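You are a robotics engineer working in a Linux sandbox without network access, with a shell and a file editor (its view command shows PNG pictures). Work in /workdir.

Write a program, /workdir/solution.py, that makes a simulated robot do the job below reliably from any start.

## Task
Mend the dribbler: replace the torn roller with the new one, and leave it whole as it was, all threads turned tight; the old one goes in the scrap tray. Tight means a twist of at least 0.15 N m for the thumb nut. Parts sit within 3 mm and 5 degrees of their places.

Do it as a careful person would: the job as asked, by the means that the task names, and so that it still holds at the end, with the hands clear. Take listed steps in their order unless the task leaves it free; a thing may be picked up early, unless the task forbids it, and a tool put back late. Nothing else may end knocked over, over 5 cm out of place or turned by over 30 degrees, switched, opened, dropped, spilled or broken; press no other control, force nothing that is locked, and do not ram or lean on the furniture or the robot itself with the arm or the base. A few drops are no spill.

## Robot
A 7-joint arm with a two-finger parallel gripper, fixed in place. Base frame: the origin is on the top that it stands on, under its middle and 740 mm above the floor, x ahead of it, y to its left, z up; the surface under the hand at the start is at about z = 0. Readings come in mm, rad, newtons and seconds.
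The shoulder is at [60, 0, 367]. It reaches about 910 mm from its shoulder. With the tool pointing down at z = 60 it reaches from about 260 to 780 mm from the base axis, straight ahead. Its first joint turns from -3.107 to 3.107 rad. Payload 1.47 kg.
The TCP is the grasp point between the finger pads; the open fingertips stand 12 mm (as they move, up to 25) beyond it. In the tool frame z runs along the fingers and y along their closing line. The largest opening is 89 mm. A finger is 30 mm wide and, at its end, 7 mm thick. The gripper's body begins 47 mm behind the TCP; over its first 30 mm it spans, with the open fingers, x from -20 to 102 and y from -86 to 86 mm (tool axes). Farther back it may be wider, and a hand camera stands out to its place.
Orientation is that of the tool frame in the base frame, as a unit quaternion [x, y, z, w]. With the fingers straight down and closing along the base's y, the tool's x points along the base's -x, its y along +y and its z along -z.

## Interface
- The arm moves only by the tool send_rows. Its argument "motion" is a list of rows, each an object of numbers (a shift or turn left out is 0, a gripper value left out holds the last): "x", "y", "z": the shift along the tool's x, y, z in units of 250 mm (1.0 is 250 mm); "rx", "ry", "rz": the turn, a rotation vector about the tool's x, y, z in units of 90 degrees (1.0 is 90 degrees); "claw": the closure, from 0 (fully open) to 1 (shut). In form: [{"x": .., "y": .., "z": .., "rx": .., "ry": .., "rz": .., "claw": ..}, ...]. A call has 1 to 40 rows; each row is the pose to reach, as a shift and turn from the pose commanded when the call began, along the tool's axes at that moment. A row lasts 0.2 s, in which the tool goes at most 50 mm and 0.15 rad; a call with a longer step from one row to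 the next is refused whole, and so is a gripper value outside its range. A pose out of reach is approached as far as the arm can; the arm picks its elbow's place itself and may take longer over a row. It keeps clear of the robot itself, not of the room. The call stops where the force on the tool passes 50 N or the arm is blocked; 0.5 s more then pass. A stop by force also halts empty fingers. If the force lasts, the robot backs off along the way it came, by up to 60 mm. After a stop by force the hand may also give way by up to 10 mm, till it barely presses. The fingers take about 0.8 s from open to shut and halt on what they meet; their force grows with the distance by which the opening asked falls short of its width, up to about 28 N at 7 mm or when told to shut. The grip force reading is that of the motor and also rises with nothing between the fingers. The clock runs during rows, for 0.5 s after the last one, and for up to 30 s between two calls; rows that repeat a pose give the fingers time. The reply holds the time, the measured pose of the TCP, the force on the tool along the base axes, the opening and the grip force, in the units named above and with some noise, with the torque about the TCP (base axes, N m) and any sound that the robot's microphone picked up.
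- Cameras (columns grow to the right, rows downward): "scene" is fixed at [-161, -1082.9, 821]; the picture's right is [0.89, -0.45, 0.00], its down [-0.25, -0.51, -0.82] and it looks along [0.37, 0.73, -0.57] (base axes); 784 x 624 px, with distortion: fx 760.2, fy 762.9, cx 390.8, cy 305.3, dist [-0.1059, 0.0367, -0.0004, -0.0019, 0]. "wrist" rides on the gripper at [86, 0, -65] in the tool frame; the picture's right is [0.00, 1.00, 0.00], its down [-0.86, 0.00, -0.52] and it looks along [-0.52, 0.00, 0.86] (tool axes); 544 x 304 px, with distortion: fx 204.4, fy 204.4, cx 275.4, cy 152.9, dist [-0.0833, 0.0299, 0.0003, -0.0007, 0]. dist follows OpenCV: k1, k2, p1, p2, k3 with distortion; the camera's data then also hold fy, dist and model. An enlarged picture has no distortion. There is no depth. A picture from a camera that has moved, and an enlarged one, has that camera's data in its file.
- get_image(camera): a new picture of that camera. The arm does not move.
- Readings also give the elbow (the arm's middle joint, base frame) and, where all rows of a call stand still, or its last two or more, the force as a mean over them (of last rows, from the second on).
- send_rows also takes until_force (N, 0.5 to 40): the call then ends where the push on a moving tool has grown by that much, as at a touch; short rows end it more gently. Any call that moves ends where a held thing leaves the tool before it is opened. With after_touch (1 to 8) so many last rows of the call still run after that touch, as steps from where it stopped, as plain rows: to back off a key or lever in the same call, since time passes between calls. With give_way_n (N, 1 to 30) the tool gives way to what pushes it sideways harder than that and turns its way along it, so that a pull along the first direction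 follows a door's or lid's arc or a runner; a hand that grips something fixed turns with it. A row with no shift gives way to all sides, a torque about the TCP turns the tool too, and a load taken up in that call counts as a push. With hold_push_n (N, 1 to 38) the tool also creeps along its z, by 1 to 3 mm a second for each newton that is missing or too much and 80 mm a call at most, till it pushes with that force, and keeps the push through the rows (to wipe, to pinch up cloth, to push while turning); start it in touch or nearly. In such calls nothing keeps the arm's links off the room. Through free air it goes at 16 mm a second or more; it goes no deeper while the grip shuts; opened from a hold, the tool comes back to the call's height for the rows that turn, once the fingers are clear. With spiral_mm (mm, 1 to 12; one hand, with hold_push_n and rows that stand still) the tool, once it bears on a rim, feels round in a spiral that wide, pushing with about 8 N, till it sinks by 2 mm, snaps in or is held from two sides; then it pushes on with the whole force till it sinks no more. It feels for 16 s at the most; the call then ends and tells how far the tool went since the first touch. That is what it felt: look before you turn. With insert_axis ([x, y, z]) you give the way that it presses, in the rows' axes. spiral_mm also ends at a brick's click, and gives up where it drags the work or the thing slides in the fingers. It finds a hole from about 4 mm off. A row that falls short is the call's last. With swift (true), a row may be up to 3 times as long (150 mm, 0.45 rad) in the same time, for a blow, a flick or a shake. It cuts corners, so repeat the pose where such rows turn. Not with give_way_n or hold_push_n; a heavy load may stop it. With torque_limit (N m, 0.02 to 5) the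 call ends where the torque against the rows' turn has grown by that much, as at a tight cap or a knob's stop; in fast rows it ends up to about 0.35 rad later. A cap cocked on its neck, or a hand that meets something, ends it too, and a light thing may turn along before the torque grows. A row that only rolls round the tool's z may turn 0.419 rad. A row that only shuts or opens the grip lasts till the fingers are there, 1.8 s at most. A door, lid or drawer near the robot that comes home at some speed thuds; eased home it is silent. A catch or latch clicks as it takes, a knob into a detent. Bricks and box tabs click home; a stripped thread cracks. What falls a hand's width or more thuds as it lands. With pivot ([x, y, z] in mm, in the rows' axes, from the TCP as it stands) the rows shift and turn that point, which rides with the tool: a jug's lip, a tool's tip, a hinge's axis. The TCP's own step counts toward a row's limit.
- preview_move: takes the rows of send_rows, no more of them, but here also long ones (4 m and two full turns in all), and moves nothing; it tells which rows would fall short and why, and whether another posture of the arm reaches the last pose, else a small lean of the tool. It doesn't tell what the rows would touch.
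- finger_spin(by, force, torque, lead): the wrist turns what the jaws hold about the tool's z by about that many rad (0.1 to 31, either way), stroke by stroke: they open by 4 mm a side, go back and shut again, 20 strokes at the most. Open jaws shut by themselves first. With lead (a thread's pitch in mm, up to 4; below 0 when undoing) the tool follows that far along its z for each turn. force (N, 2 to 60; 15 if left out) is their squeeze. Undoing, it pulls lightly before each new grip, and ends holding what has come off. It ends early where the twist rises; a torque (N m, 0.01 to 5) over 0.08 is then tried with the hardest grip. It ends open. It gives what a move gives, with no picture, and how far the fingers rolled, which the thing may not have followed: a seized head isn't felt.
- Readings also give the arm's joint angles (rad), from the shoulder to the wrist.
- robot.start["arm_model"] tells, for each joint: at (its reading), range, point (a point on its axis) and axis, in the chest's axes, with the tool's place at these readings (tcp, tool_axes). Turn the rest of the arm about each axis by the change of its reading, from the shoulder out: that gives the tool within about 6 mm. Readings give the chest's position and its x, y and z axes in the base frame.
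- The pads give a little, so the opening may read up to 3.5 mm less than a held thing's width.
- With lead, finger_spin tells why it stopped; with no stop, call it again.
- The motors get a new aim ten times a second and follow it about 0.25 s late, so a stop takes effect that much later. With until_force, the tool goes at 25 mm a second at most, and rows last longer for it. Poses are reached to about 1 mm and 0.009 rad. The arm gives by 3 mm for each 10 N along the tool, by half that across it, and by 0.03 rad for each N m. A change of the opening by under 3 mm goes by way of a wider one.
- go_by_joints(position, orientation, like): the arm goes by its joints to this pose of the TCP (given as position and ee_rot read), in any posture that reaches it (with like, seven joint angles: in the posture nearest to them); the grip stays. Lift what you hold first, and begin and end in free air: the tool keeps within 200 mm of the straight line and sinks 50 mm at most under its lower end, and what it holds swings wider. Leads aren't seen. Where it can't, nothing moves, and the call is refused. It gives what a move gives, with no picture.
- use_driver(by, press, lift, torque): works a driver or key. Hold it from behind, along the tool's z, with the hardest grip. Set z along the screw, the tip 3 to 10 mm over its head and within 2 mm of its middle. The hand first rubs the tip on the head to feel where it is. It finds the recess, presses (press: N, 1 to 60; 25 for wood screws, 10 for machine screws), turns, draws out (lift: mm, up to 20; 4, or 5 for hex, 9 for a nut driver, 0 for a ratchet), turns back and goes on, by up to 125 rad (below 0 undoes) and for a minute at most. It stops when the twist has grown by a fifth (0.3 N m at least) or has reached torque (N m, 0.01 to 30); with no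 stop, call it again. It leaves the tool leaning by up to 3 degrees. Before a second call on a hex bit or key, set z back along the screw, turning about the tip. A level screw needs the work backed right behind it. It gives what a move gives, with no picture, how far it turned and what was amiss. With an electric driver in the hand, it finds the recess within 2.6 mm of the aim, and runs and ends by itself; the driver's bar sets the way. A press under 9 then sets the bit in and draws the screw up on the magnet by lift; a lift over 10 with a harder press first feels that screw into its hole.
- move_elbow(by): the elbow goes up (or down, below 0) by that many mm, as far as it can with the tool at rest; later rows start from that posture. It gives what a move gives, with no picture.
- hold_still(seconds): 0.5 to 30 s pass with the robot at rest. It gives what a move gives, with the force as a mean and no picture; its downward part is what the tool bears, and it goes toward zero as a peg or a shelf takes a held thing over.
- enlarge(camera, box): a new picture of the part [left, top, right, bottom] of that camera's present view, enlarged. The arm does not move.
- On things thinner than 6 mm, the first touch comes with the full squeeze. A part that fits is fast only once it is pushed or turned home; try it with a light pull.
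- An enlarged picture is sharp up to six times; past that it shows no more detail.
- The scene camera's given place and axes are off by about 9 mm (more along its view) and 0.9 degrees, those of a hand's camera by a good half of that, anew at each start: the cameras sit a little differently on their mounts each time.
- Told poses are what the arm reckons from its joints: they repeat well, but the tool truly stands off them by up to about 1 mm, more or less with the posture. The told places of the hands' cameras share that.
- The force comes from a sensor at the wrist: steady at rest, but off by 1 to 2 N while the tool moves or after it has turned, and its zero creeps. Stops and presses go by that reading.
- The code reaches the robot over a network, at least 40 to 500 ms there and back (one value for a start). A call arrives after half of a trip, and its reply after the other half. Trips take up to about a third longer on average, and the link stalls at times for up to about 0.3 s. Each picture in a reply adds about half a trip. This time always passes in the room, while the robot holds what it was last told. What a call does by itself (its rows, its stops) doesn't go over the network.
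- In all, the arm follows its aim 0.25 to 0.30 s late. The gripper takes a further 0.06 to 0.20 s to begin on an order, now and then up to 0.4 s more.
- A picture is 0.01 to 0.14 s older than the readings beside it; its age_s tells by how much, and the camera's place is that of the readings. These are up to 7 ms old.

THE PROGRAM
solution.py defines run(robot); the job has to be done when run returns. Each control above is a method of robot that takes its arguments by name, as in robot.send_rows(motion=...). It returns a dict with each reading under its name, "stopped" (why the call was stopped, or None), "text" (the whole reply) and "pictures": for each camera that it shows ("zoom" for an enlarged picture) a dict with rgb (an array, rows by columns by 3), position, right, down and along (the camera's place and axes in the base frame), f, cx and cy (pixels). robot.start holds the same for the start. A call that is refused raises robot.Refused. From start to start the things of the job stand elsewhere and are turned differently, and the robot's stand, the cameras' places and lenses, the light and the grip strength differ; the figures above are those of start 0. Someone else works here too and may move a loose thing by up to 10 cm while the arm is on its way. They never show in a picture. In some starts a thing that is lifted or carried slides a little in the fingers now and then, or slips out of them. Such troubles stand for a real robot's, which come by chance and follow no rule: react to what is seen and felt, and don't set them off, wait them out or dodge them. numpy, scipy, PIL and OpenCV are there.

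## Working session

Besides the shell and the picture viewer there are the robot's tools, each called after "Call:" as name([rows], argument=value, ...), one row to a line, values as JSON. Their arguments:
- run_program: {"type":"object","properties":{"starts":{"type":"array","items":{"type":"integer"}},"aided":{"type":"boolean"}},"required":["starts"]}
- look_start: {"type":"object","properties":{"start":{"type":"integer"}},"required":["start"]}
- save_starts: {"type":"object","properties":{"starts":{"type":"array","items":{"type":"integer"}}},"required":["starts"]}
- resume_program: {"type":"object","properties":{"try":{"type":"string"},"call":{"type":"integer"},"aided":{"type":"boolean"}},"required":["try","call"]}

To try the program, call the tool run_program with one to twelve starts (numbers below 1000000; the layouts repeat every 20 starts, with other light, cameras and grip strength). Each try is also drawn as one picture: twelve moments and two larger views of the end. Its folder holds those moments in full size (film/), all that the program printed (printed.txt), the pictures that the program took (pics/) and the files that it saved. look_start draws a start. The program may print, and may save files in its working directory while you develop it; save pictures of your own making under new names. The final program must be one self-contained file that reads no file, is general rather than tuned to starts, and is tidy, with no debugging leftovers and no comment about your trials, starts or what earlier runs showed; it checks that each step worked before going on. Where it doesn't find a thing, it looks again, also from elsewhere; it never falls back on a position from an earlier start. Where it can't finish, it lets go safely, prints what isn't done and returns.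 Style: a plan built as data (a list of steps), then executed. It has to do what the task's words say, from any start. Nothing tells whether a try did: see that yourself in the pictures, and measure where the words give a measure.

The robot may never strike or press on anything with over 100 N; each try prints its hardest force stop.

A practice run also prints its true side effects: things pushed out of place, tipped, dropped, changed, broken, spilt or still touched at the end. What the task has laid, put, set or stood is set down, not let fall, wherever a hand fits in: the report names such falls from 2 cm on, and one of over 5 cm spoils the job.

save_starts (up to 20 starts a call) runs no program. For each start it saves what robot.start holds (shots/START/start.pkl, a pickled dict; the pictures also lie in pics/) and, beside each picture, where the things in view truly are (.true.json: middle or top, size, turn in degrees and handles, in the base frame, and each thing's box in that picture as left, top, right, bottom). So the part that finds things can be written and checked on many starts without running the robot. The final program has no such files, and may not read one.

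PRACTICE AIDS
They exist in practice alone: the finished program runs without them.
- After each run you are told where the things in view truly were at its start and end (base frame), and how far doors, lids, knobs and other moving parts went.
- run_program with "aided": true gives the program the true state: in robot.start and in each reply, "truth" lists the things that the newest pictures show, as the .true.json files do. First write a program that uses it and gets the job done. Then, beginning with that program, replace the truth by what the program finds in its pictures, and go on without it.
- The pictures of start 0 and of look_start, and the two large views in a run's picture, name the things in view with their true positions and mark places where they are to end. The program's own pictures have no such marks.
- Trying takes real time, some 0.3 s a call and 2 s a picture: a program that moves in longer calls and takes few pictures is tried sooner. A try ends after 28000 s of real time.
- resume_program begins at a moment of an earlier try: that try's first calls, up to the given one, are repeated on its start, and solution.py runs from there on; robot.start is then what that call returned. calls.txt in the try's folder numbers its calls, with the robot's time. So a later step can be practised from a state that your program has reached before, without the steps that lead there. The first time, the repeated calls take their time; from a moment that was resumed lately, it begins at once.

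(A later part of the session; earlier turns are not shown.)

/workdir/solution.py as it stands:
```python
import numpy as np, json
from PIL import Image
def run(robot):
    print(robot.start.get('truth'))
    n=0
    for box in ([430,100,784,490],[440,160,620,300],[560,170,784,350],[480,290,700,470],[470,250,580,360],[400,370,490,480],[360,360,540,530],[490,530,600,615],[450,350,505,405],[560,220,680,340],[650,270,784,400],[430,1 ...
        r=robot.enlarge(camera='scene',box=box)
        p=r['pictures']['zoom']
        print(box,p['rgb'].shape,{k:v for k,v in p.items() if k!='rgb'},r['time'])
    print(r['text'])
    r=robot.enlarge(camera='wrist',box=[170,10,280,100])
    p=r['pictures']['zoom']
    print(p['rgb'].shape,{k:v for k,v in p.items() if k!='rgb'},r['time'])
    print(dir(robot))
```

```bash
cd /workdir; sed -i "s/,r\['time'\])/)/" solution.py; ls -R runs; cat runs/*/calls.txt
```

```text
runs:
002_start1

runs/002_start1:
calls.txt
film
film.png
pics
printed.txt
solution.py

runs/002_start1/film:
00_0s.png
01_0s.png
02_0s.png
03_0s.png
04_0s.png
05_0s.png
06_0s.png
07_0s.png
08_0s.png
09_0s.png
10_0s.png
11_0s.png

runs/002_start1/pics:
000_scene.json
000_scene.png
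000_wrist.json
000_wrist.png
001_zoom.json
001_zoom.png
1 0.1 s enlarge
```

Call:
run_program(starts=[1])

```text
start 1: the program ran to its end; ended at 2 s after 13 calls; force stops 0; side effects: none; picture: runs/003_start1/film.png
truly, at the start (base frame, mm): new roller middle [430.0, -73.0, 28.0], turned -117.0 degrees; drive gear middle [385.0, -145.0, 84.0], turned -45.0 degrees; side plate middle [402.0, -162.0, 98.0], turned -45.0 degrees; thumb nut middle [419.0, -179.0, 104.0], turned -45.0 degrees; torn roller middle [385.0, -145.0, 49.0], turned -45.0 degrees; scrap tray top [313.0, -30.0, 4.0], turned -64.0 degrees; leaflet middle [550.0, 50.0, 133.0], turned -51.0 degrees; scrap tray middle [313.0, -30.0, 15.0], turned -64.0 degrees
truly, at the end (base frame, mm): new roller middle [430.0, -73.0, 28.0], turned -117.0 degrees; drive gear middle [385.0, -145.0, 84.0], turned -45.0 degrees; side plate middle [402.0, -162.0, 98.0], turned -45.0 degrees; thumb nut middle [419.0, -179.0, 104.0], turned -45.0 degrees; torn roller middle [385.0, -145.0, 49.0], turned -45.0 degrees; scrap tray top [313.0, -30.0, 4.0], turned -64.0 degrees; leaflet middle [550.0, 50.0, 133.0], turned -51.0 degrees; scrap tray middle [313.0, -30.0, 15.0], turned -64.0 degrees
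y([ 0.1425, -0.7795, -0.61  ]), 'along': array([-0.1097,  0.6   , -0.7924]), 'f': 4315.3, 'cx': 81.6, 'cy': -366.6, 'age_s': 0.051}
[360, 360, 540, 530] (630, 784, 3) {'position': array([ 411.6, -563.8,  798.6]), 'right': array([0.9837, 0.1798, 0.    ]), 'down': array([ 0.1425, -0.7795, -0.61  ]), 'along': array([-0.1097,  0.6   , -0.7924]), 'f': 2775.0, 'cx': 171.8, 'cy': -199.3, 'age_s': 0.087}
[490, 530, 600, 615] (630, 784, 3) {'position': array([ 411.6, -563.8,  798.6]), 'right': array([0.9837, 0.1798, 0.    ]), 'down': array([ 0.1425, -0.7795, -0.61  ]), 'along': array([-0.1097,  0.6   , -0.7924]), 'f': 5199.9, 'cx': -687.7, 'cy': -1543.8, 'age_s': 0.057}
[450, 350, 505, 405] (630, 784, 3) {'position': array([ 411.6, -563.8,  798.6]), 'right': array([0.9837, 0.1798, 0.    ]), 'down': array([ 0.1425, -0.7795, -0.61  ]), 'along': array([-0.1097,  0.6   , -0.7924]), 'f': 8663.9, 'cx': -600.0, 'cy': -508.2, 'age_s': 0.036}
[560, 220, 680, 340] (630, 784, 3) {'position': array([ 411.6, -563.8,  798.6]), 'right': array([0.9837, 0.1798, 0.    ]), 'down': array([ 0.1425, -0.7795, -0.61  ]), 'along': array([-0.1097,  0.6   , -0.7924]), 'f': 3933.7, 'cx': -811.1, 'cy': 447.6, 'age_s': 0.082}
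[650, 270, 784, 400] (630, 784, 3) {'position': array([ 411.6, -563.8,  798.6]), 'right': array([0.9837, 0.1798, 0.    ]), 'down': array([ 0.1425, -0.7795, -0.61  ]), 'along': array([-0.1097,  0.6   , -0.7924]), 'f': 3584.1, 'cx': -1181.1, 'cy': 170.2, 'age_s': 0.042}
[430, 150, 540, 290] (630, 784, 3) {'position': array([ 411.6, -563.8,  798.6]), 'right': array([0.9837, 0.1798, 0.    ]), 'down': array([ 0.1425, -0.7795, -0.61  ]), 'along': array([-0.1097,  0.6   , -0.7924]), 'f': 3399.3, 'cx': -32.6, 'cy': 698.0, 'age_s': 0.068}
4.47 times; it has an f, cx and cy of its own
(307, 544, 3) {'position': array([373.4, -64.8, 438.7]), 'right': array([-2.2e-03,  1.0e+00, -7.0e-04]), 'down': array([0.8558, 0.0022, 0.5173]), 'along': array([ 5.173e-01,  5.000e-04, -8.558e-01]), 'f': 647.4, 'cx': 439.5, 'cy': 475.8, 'age_s': 0.042}
['Refused', '__class__', '__delattr__', '__dict__', '__dir__', '__doc__', '__eq__', '__firstlineno__', '__format__', '__ge__', '__getattr__', '__getattribute__', '__getstate__', '__gt__', '__hash__', '__init__', '__init_subclass__', '__le__', '__lt__', '__module__', '__ne__', '__new__', '__reduce__', '__reduce_ex__', '__repr__', '__setattr__', '__sizeof__', '__static_attributes__', '__str__', '__subclasshook__', '__weakref__', '_answer', '_n', 'start']
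```

View /workdir/runs/003_start1/pics/001_zoom.png

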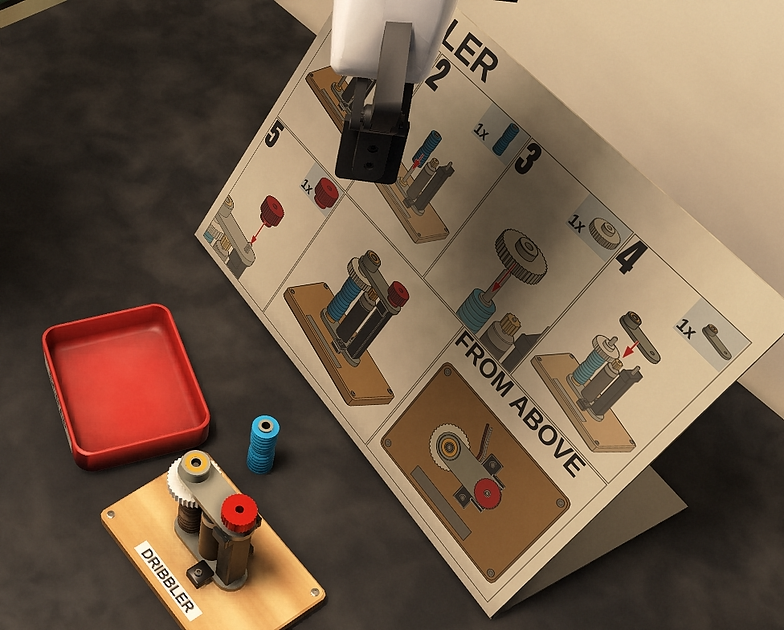

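```bash
cd /workdir; cat > mont.py <<'E'
import sys,numpy as np
from PIL import Image
def mont(files,out,cols=2,w=None):
    ims=[Image.open(f).convert('RGB') for f in files]
    if w: ims=[i.resize((w,int(i.height*w/i.width)),Image.LANCZOS) for i in ims]
    W=max(i.width for i in ims);H=max(i.height for i in ims)
    rows=(len(ims)+cols-1)//cols
    M=Image.new('RGB',(W*cols,H*rows))
    for k,i in enumerate(ims): M.paste(i,((k%cols)*W,(k//cols)*H))
    M.save(out)
if __name__=='__main__':
    mont(sys.argv[4:],sys.argv[1],int(sys.argv[2]),int(sys.argv[3]) or None)
E
P=runs/003_start1/pics; python3 mont.py pics/m.png 2 0 $P/006_zoom.png $P/007_zoom.png $P/008_zoom.png $P/009_zoom.png;  python3 mont.py pics/m2.png 2 0 $P/004_zoom.png $P/005_zoom.png $P/010_zoom.png $P/011_zoom.png
```

```text
(no output)
```

View /workdir/pics/m.png

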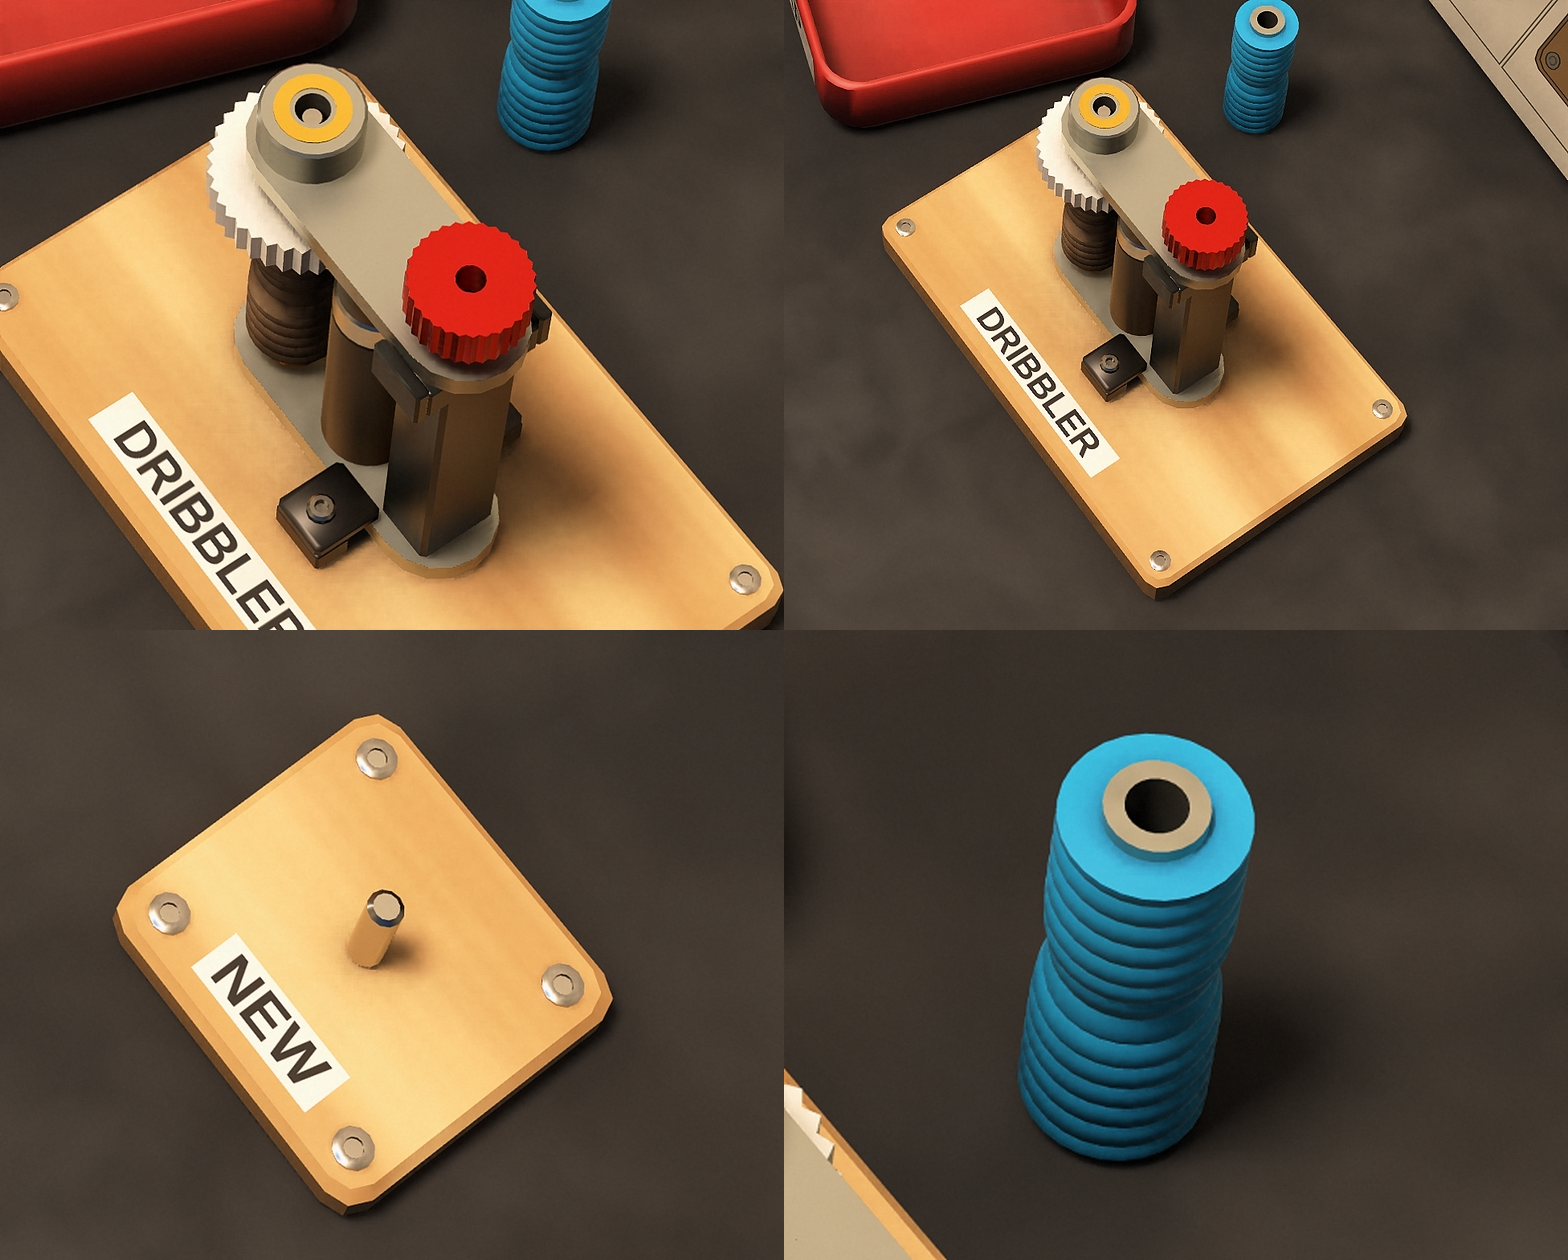

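View /workdir/pics/m2.png

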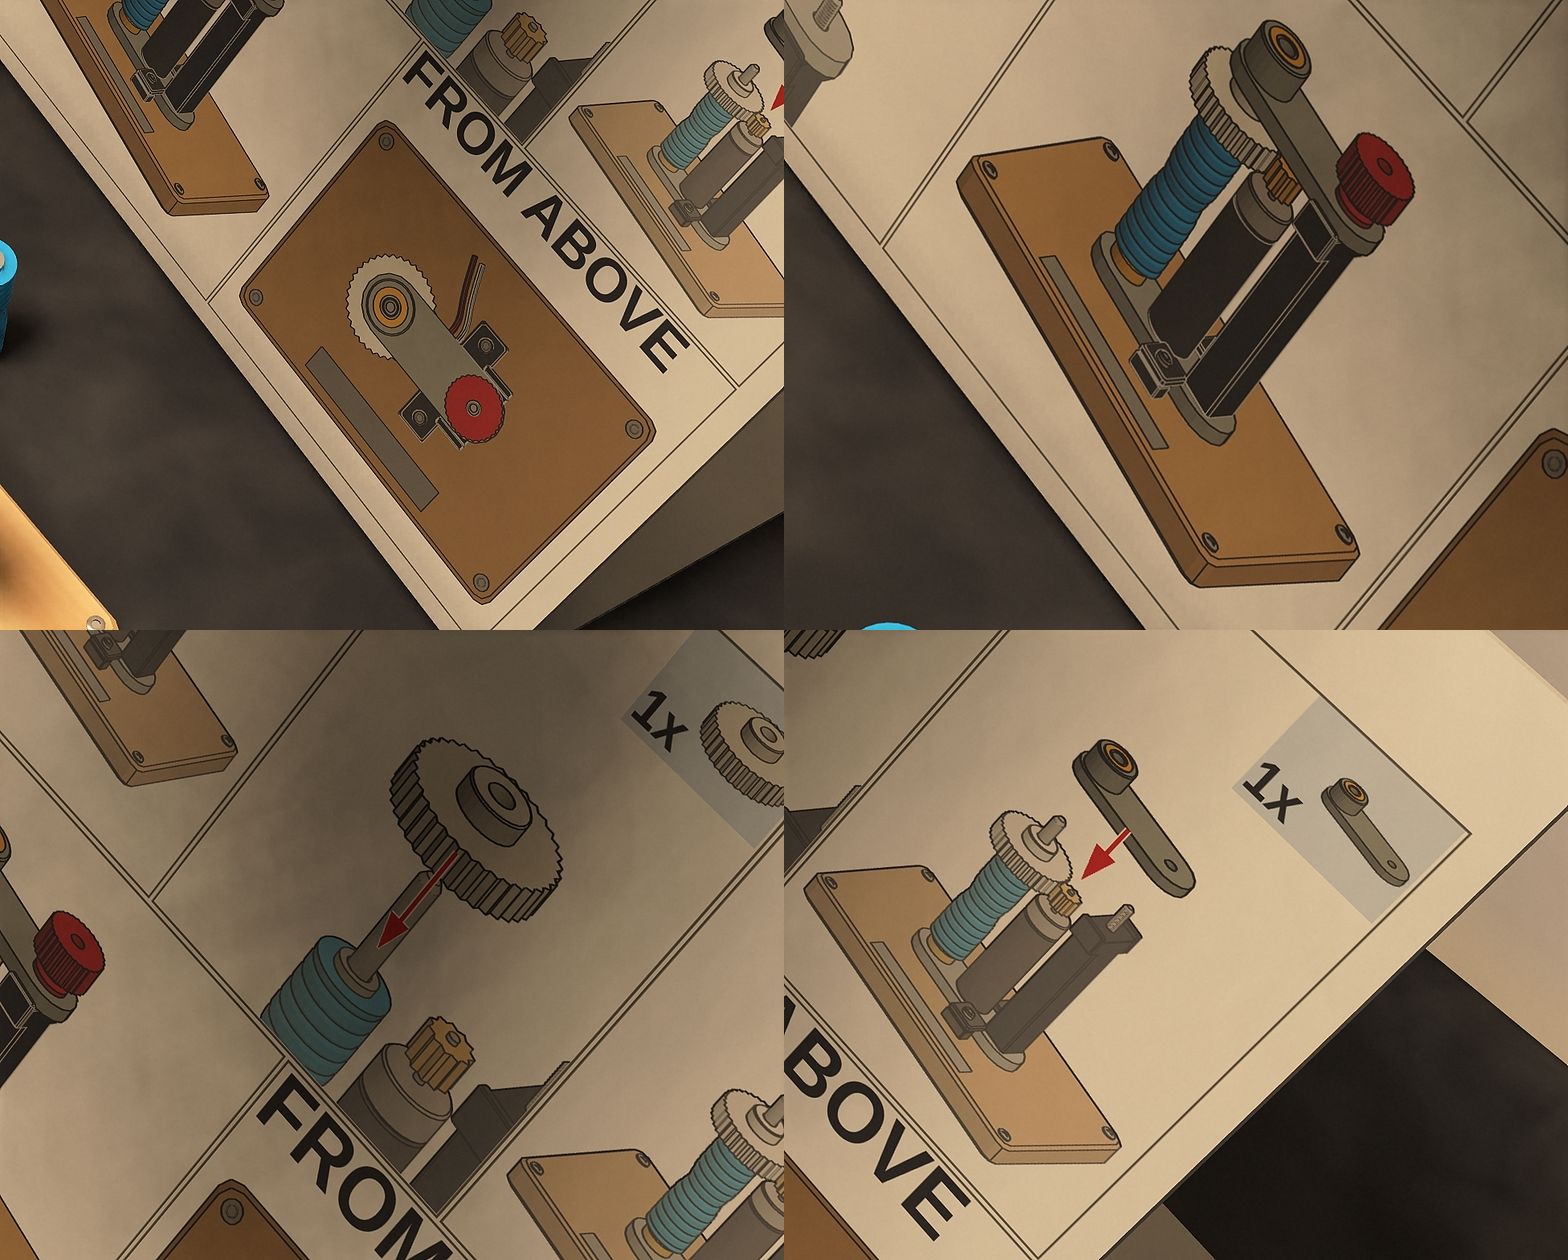

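```bash
cd /workdir; python3 -c "
import pickle,numpy as np
from PIL import Image
ims=[pickle.load(open(f'shots/{s}/start.pkl','rb'))['pictures']['scene']['rgb'] for s in range(4,20)]
Image.fromarray(np.vstack([np.hstack(ims[i*4:i*4+4]) for i in range(4)])).resize((1960,1560),Image.LANCZOS).save('pics/m.png')
"
cat > solution.py <<'E'
import numpy as np, json, time
from scipy.spatial.transform import Rotation as Rot
def Rdown(yaw):
    c,s=np.cos(yaw),np.sin(yaw)
    return np.array([[c,s,0],[s,-c,0],[0,0,-1.]])
class A:
    def __init__(s,robot):
        s.r=robot; s.last=robot.start
    def pose(s): return np.array(s.last['position'],float),Rot.from_quat(s.last['ee_rot']).as_matrix()
    def rows(s,p,R,claw=None,step=40):
        p0,R0=s.pose(); d=R0.T@(np.array(p)-p0); w=Rot.from_matrix(R0.T@R).as_rotvec()
        n=int(max(1,np.ceil(np.linalg.norm(d)/step),np.ceil(np.linalg.norm(w)/0.14)))
        out=[]
        for k in range(1,n+1):
            a=d*k/n/250;b=w*k/n/(np.pi/2)
            r=dict(x=a[0],y=a[1],z=a[2],rx=b[0],ry=b[1],rz=b[2])
            if claw is not None:r['claw']=claw
            out.append({k:float(v) for k,v in r.items()})
        return out
    def go(s,p,R,claw=None,hold=0,**k):
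        rows=s.rows(p,R,claw); rows+=[rows[-1]]*hold
        s.last=s.r.send_rows(motion=rows,**k)
        print('go',np.round(p,1),s.last['position'],s.last['ee_rot'],s.last['grip_width'],s.last['time'],s.last['stopped'],list(s.last['pictures']))
        return s.last
def run(robot):
    a=A(robot)
    g=np.array([385,-145,0.]);n=np.array([419,-179,0.]);m=(g+n)/2
    R=Rdown(np.pi)
    r=robot.preview_move(motion=a.rows(m+[0,0,200],R)[-1:]);print(r)
    for p in ([739,-339,60],[216,81,60],[196,141,70],[150,0,60],[700,-339,60]):
        r=robot.preview_move(motion=a.rows(p,R)[-1:]);print(p,r['text'])
    r=a.go(m+[0,0,220],R); print(r['text'])
    robot.enlarge(camera='scene',box=[300,50,660,450])
    for claw in (0.25,0.5,0.75,1.0):
        a.go(m+[0,0,220],R,claw=claw,hold=4)
        robot.enlarge(camera='scene',box=[380,220,540,380])
    a.go(m+[0,0,220],R,claw=0,hold=4)
    for yaw in (np.radians(225),np.radians(135)):
        R=Rdown(yaw)
        a.go(m+[0,0,160],R)
        robot.enlarge(camera='wrist',box=[200,90,350,190])
        robot.enlarge(camera='scene',box=[250,50,700,480])
E
```

```text
(no output)
```

View /workdir/pics/m.png

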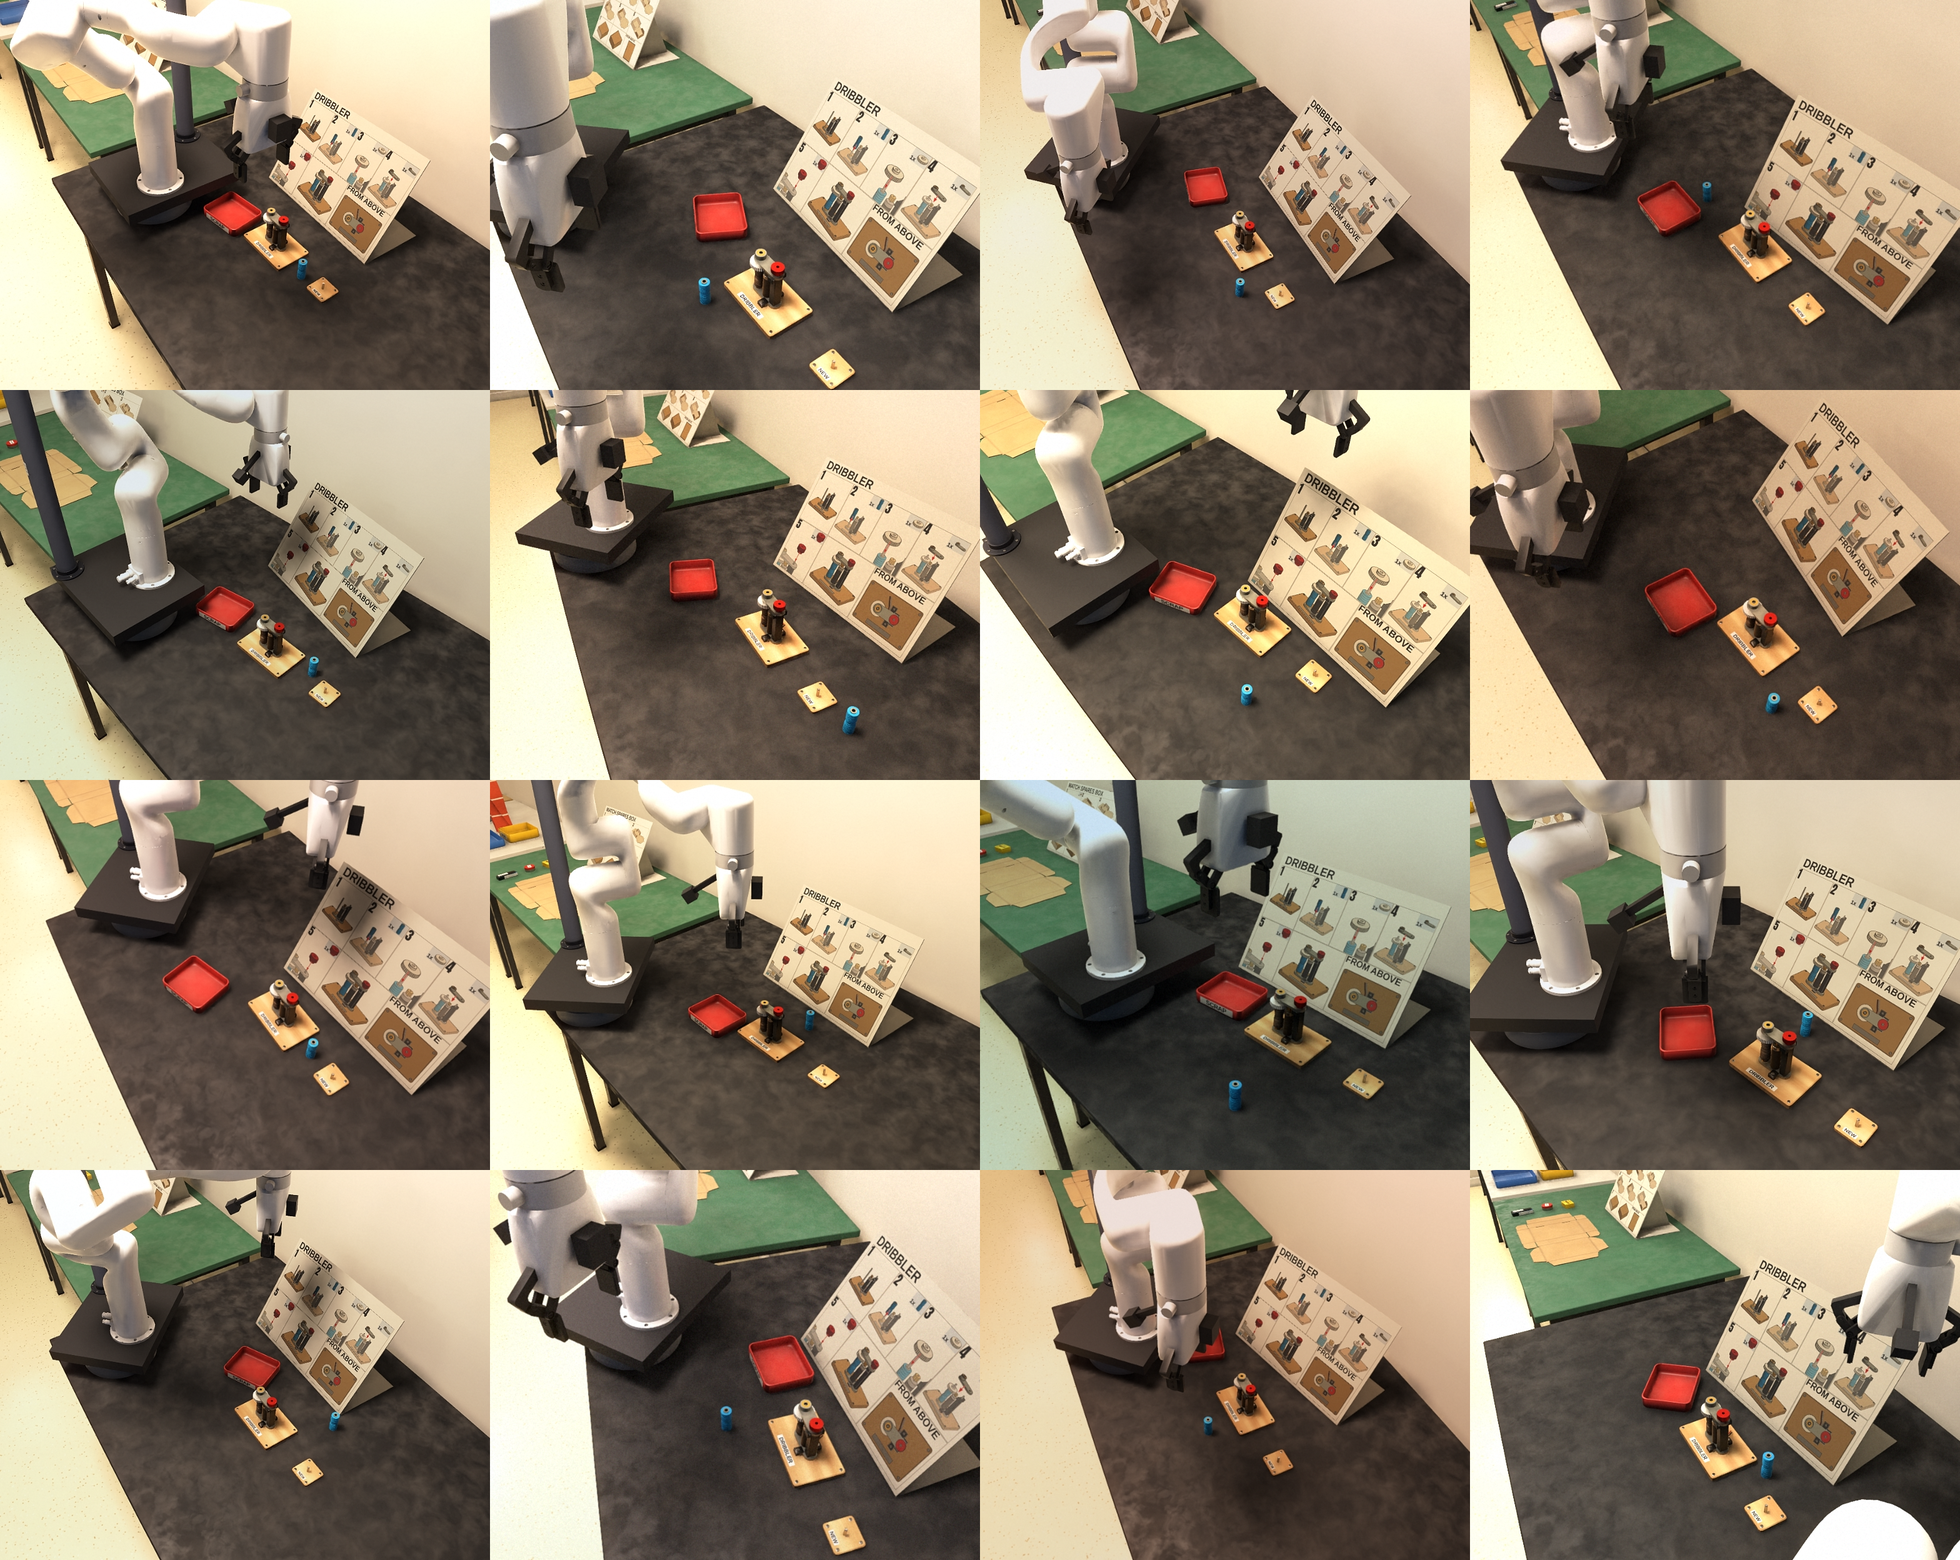

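Call:
run_program(starts=[1], aided=true)

```text
start 1: the program ran to its end; ended at 17 s after 23 calls; force stops 0; side effects: none; picture: runs/004_start1/film.png
truly, at the start (base frame, mm): new roller middle [430.0, -73.0, 28.0], turned -117.0 degrees; drive gear middle [385.0, -145.0, 84.0], turned -45.0 degrees; side plate middle [402.0, -162.0, 98.0], turned -45.0 degrees; thumb nut middle [419.0, -179.0, 104.0], turned -45.0 degrees; torn roller middle [385.0, -145.0, 49.0], turned -45.0 degrees; scrap tray top [313.0, -30.0, 4.0], turned -64.0 degrees; leaflet middle [550.0, 50.0, 133.0], turned -51.0 degrees; scrap tray middle [313.0, -30.0, 15.0], turned -64.0 degrees
truly, at the end (base frame, mm): new roller middle [430.0, -73.0, 28.0], turned -117.0 degrees; drive gear middle [385.0, -145.0, 84.0], turned -45.0 degrees; side plate middle [402.0, -162.0, 98.0], turned -45.0 degrees; thumb nut middle [419.0, -179.0, 104.0], turned -45.0 degrees; torn roller middle [385.0, -145.0, 49.0], turned -45.0 degrees; scrap tray top [313.0, -30.0, 4.0], turned -64.0 degrees; scrap tray middle [313.0, -30.0, 15.0], turned -64.0 degrees; leaflet middle [550.0, 50.0, 133.0], turned -51.0 degrees
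e': [24.0, 24.0, 16.0], 'yaw': -45.0, 'tilt': 0, 'foot_top_z': [96.0, 112.0]}, {'name': 'torn roller', 'centre': [385.0, -145.0, 49.0], 'size': [20.0, 20.0, 56.0], 'yaw': -45.0, 'tilt': 0, 'foot_top_z': [21.0, 77.0]}, {'name': 'scrap tray', 'top': [313.0, -30.0, 4.0], 'size': [124.0, 104.0], 'yaw': -64.0}, {'name': 'leaflet', 'centre': [550.0, 50.0, 133.0], 'size': [420.0, 193.0, 265.0], 'yaw': -51.0, 'tilt': 0, 'foot_top_z': [0.0, 265.0]}, {'name': 'scrap tray', 'centre': [313.0, -30.0, 15.0], 'size': [130.0, 110.0, 30.0], 'yaw': -64.0, 'tilt': 0, 'foot_top_z': [0.0, 30.0]}], 'pictures': {}}
[739, -339, 60] would fall short: row 1 (row 1: the arm is stretched; short by 47.0 mm and 0.0 rad; no clear posture reaches the last pose from here; it does with the tool turned by [0.0, -0.524, 0.0] rad about the base axes)
[216, 81, 60] would fall short: row 1 (row 1: the arm would meet the robot's body; short by 106.0 mm and 0.0 rad; another posture of the arm reaches the last pose)
[196, 141, 70] would fall short: row 1 (row 1: the arm would meet the robot's body; short by 147.0 mm and 0.0 rad; another posture of the arm reaches the last pose)
[150, 0, 60] would fall short: row 1 (row 1: the arm would meet the robot's body; short by 159.0 mm and 0.0 rad; no clear posture reaches the last pose from here)
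[700, -339, 60] every row is in reach
go [ 402. -162.  220.] [401.3, -162.4, 220.1] [-0.001, 1.0, 0.001, -0.001] 88.9 2.3 None []
time: 2.3
position: [401.3, -162.4, 220.1]
ee_rot: [-0.001, 1.0, 0.001, -0.001]
contact_force: [0.0, 0.0, 0.0]
wrist_torque: [0.0, 0.02, 0.0]
grip_width: 88.9
gripper_force: 0.2
joint angles: [-1.894, -0.787, 1.372, 2.457, 0.897, 1.096, 2.018]
elbow: [172.0, 172.9, 581.1]
joints allow a turn about the tool's z of: [1.222, -5.585]
chest position: [0.1, -0.0, 367.1]
chest axes: [[1.0, 0.0, 0.0], [0.0, 1.0, 0.0], [0.0, 0.0, 1.0]]
go [ 402. -162.  220.] [402.4, -162.0, 220.1] [-0.001, 1.0, 0.0, 0.0] 67.0 4.1 None []
go [ 402. -162.  220.] [402.5, -162.0, 220.1] [0.004, 1.0, 0.0, 0.0] 43.9 5.9 None []
go [ 402. -162.  220.] [401.5, -162.1, 220.2] [-0.001, 1.0, 0.0, 0.0] 22.0 7.7 None []
go [ 402. -162.  220.] [402.5, -162.0, 219.1] [-0.001, 1.0, 0.0, 0.0] 0.0 9.5 None []
go [ 402. -162.  220.] [402.4, -162.0, 220.4] [-0.001, 1.0, 0.0, 0.001] 88.9 11.3 None []
go [ 402. -162.  160.] [401.3, -162.1, 160.1] [-0.383, 0.924, 0.0, 0.0] 88.9 13.4 None []
go [ 402. -162.  160.] [401.9, -162.1, 160.4] [0.384, 0.923, -0.003, -0.001] 88.9 16.7 None []
```

```bash
cd /workdir; P=runs/004_start1/pics; ls $P; cat runs/004_start1/calls.txt | head -30; python3 mont.py pics/m.png 3 640 $(ls $P/*zoom.png)
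```

```text
000_scene.json
000_scene.png
000_wrist.json
000_wrist.png
008_zoom.json
008_zoom.png
010_zoom.json
010_zoom.png
013_zoom.json
013_zoom.png
015_zoom.json
015_zoom.png
017_zoom.json
017_zoom.png
021_zoom.json
021_zoom.png
022_zoom.json
022_zoom.png
025_zoom.json
025_zoom.png
026_zoom.json
026_zoom.png
1 0.1 s preview_move
2 0.2 s preview_move
3 0.3 s preview_move
4 0.4 s preview_move
5 0.5 s preview_move
6 0.6 s preview_move
7 2.3 s send_rows
8 2.4 s enlarge
9 4.1 s send_rows
10 4.2 s enlarge
11 5.9 s send_rows
12 6.0 s enlarge
13 7.7 s send_rows
14 7.8 s enlarge
15 9.5 s send_rows
16 9.6 s enlarge
17 11.3 s send_rows
18 13.4 s send_rows
19 13.5 s enlarge
20 13.6 s enlarge
21 16.7 s send_rows
22 16.8 s enlarge
23 17.0 s enlarge
```

View /workdir/pics/m.png

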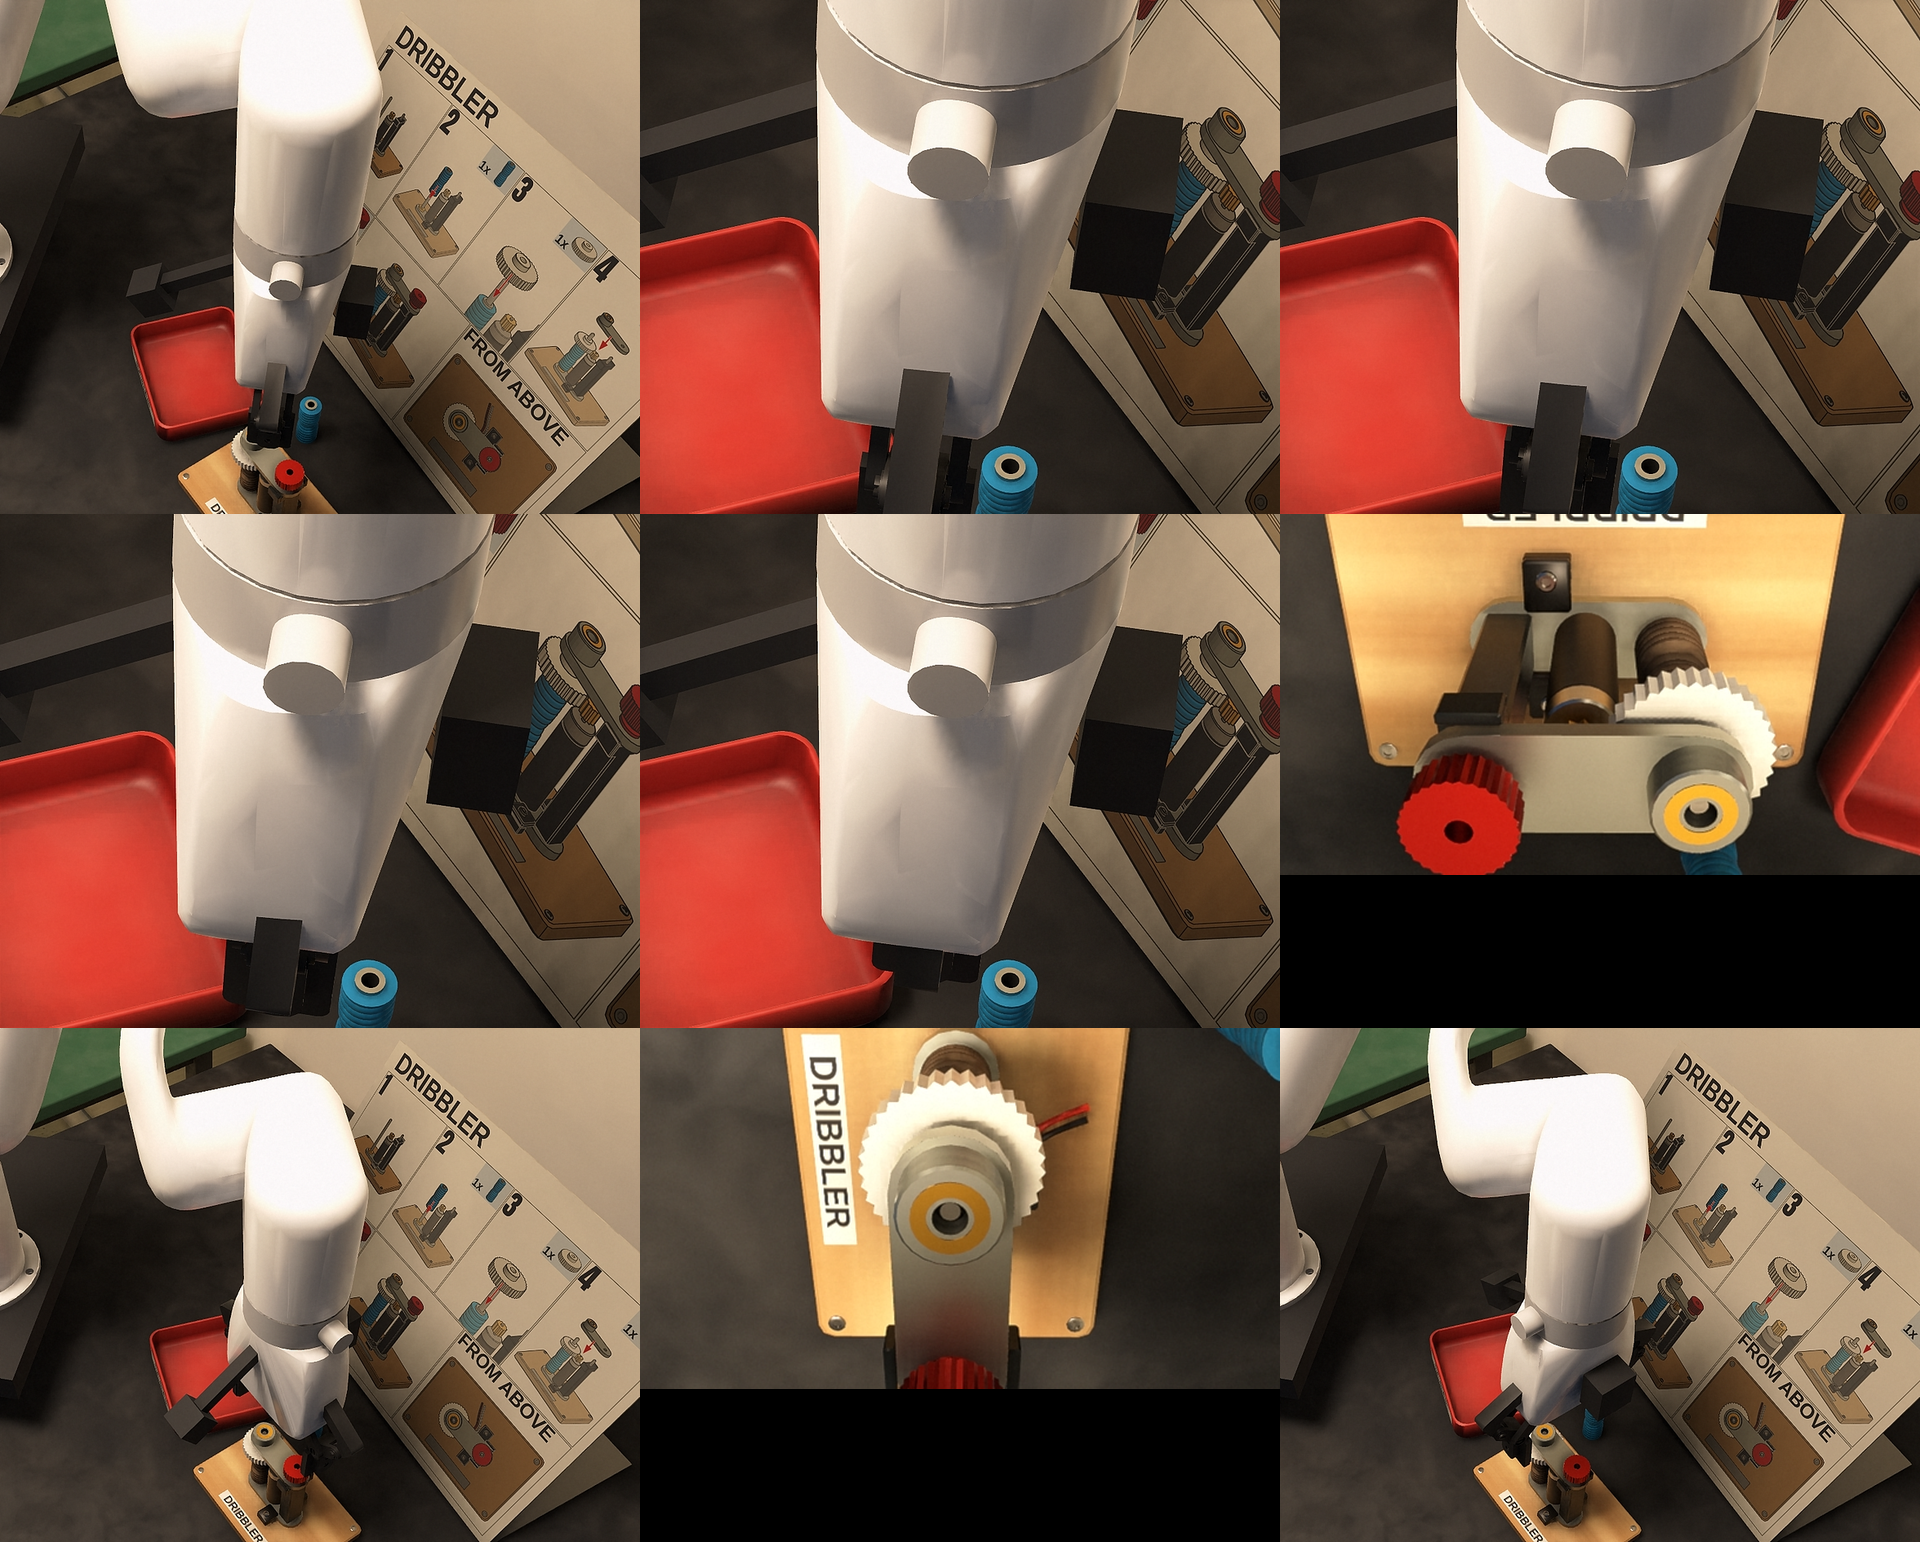

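```bash
cd /workdir; cat > lib0.py <<'E'
import numpy as np, json, time
from scipy.spatial.transform import Rotation as Rot
def Rdown(yaw):
    c,s=np.cos(yaw),np.sin(yaw)
    return np.array([[c,s,0],[s,-c,0],[0,0,-1.]])
def tip(w): return 12+np.sqrt(55**2-(35.465-(89-w)/2)**2)-42.04
def cl(w): return float(np.clip(1-w/88.9,0,1))
def short(r): return ' | '.join(l for l in r['text'].split('\n') if not l.startswith(('chest','elbow','joint angles','truth')))
class A:
    def __init__(s,robot):
        s.r=robot; s.last=robot.start; s.cmd=s.pose(); s.scene=robot.start['pictures'].get('scene')
    def pose(s): return np.array(s.last['position'],float),Rot.from_quat(s.last['ee_rot']).as_matrix()
    def rows(s,p,R,claw=None,step=40):
        p0,R0=s.cmd; d=R0.T@(np.array(p)-p0); w=Rot.from_matrix(R0.T@R).as_rotvec()
        n=int(max(1,np.ceil(np.linalg.norm(d)/step),np.ceil(np.linalg.norm(w)/0.14)))
        out=[]
        for k in range(1,n+1):
            a=d*k/n/250;b=w*k/n/(np.pi/2)
            r=dict(x=a[0],y=a[1],z=a[2],rx=b[0],ry=b[1],rz=b[2])
            if claw is not None:r['claw']=claw
            out.append({k:float(v) for k,v in r.items()})
        return out
    def go(s,p,R=None,w=None,hold=0,step=40,**k):
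        R=s.cmd[1] if R is None else R
        rows=s.rows(p,R,None if w is None else cl(w),step); rows+=[rows[-1]]*hold
        s.last=s.r.send_rows(motion=rows,**k)
        s.cmd=(np.array(p,float),R)
        if s.last['stopped'] or k: s.cmd=s.pose()
        print('go',np.round(p,1),k,short(s.last))
        return s.last
    def call(s,name,**k):
        s.last=getattr(s.r,name)(**k); s.cmd=s.pose(); print(name,k,short(s.last)); return s.last
    def zs(s,P,half=45):
        c=s.scene
        if c is None: c=s.scene=s.r.get_image(camera='scene')['pictures']['scene']
        d=np.array(P)-c['position']; z=d@c['along']; x=d@c['right']/z;y=d@c['down']/z; k=1+c['dist'][0]*(x*x+y*y)
        u=c['cx']+c['f']*x*k;v=c['cy']+c['f']*y*k
        return s.r.enlarge(camera='scene',box=[int(u-half*1.25),int(v-half),int(u+half*1.25),int(v+half)])
    def zw(s,box=(205,125,345,205)):
        return s.r.enlarge(camera='wrist',box=list(box))
E
cat lib0.py > solution.py; cat >> solution.py <<'E'
def run(robot):
    a=A(robot)
    g=np.array([385,-145,0.]);th=np.radians(-45);u=np.array([np.cos(th),np.sin(th),0]);v=np.array([-u[1],u[0],0]);n=g+48*u;Z=np.array([0,0,1.])
    R=Rdown(th+np.pi)
    a.go(n+200*Z,R,w=40)
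    a.go(n+125.5*Z,R,step=20)
    a.zw(); a.zs(n+100*Z)
    for i in range(4):
        r=a.call('finger_spin',by=-31,lead=-0.8,force=20,torque=0.6)
        a.zs(n+100*Z); a.zw()
        print([t for t in r['truth'] if t['name']=='thumb nut'])
        if 'off' in r['text']: break
E
```

```text
(no output)
```

Call:
run_program(starts=[1], aided=true)

```text
start 1: the program ran to its end; ended at 175 s after 13 calls; force stops 0; side effects: dribbler nut is still touched; picture: runs/005_start1/film.png
truly, at the start (base frame, mm): new roller middle [430.0, -73.0, 28.0], turned -117.0 degrees; drive gear middle [385.0, -145.0, 84.0], turned -45.0 degrees; side plate middle [402.0, -162.0, 98.0], turned -45.0 degrees; thumb nut middle [419.0, -179.0, 104.0], turned -45.0 degrees; torn roller middle [385.0, -145.0, 49.0], turned -45.0 degrees; scrap tray top [313.0, -30.0, 4.0], turned -64.0 degrees; leaflet middle [550.0, 50.0, 133.0], turned -51.0 degrees; scrap tray middle [313.0, -30.0, 15.0], turned -64.0 degrees
truly, at the end (base frame, mm): new roller middle [430.0, -73.0, 28.0], turned -117.0 degrees; drive gear middle [385.0, -145.0, 84.0], turned -45.0 degrees; side plate middle [402.0, -162.0, 98.0], turned -45.0 degrees; thumb nut middle [419.0, -179.0, 114.0], turned 113.0 degrees; torn roller middle [385.0, -145.0, 49.0], turned -45.0 degrees; scrap tray top [313.0, -30.0, 4.0], turned -64.0 degrees; scrap tray middle [313.0, -30.0, 15.0], turned -64.0 degrees; leaflet middle [550.0, 50.0, 133.0], turned -51.0 degrees
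go [ 418.9 -178.9  200. ] {} time: 2.0 | position: [418.4, -179.3, 200.4] | ee_rot: [0.384, 0.924, 0.001, 0.001] | contact_force: [-0.4, 0.4, -0.6] | wrist_torque: [-0.06, -0.02, -0.02] | grip_width: 40.0 | gripper_force: 0.1 | joints allow a turn about the tool's z of: [0.349, -6.283]
go [ 418.9 -178.9  125.5] {} time: 3.4 | position: [418.1, -179.9, 125.6] | ee_rot: [0.384, 0.924, 0.001, 0.001] | contact_force: [-0.2, -0.2, -0.5] | wrist_torque: [0.02, 0.01, -0.01] | grip_width: 40.0 | gripper_force: 0.1 | joints allow a turn about the tool's z of: [0.349, -6.283]
finger_spin {'by': -31, 'lead': -0.8, 'force': 20, 'torque': 0.6} time: 70.3 | position: [419.4, -178.4, 127.9] | ee_rot: [0.739, 0.674, -0.003, 0.007] | contact_force: [0.6, -0.3, 0.2] | mean force: [0.55, -0.33, 0.1] | wrist_torque: [0.06, 0.03, 0.02] | grip_width: 36.7 | gripper_force: 0.0 | fingers rolled: -17.977 | strokes: 6
[{'name': 'thumb nut', 'centre': [419.0, -179.0, 106.0], 'size': [24.0, 24.0, 16.0], 'yaw': -96.0, 'tilt': 0, 'foot_top_z': [98.0, 114.0]}]
finger_spin {'by': -31, 'lead': -0.8, 'force': 20, 'torque': 0.6} time: 143.9 | position: [419.3, -178.8, 129.4] | ee_rot: [0.536, 0.844, -0.002, 0.013] | contact_force: [-0.1, -0.4, -0.2] | mean force: [0.04, -0.53, -0.22] | wrist_torque: [0.07, -0.05, 0.02] | grip_width: 36.0 | gripper_force: 0.0 | fingers rolled: -16.232 | strokes: 6
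[{'name': 'thumb nut', 'centre': [419.0, -179.0, 108.0], 'size': [24.0, 24.0, 16.0], 'yaw': 113.0, 'tilt': 0, 'foot_top_z': [100.0, 116.0]}]
finger_spin {'by': -31, 'lead': -0.8, 'force': 20, 'torque': 0.6} time: 175.0 | position: [418.6, -178.7, 134.8] | ee_rot: [0.537, 0.843, -0.001, 0.014] | contact_force: [0.1, 0.0, 0.0] | wrist_torque: [0.0, -0.02, 0.02] | grip_width: 24.1 | gripper_force: 28.0 | fingers rolled: -6.283 | strokes: 3 | stopped: it has come off its thread and is still held
[{'name': 'thumb nut', 'centre': [419.0, -179.0, 114.0], 'size': [24.0, 24.0, 16.0], 'yaw': 113.0, 'tilt': 3, 'foot_top_z': [105.0, 123.0]}]
```

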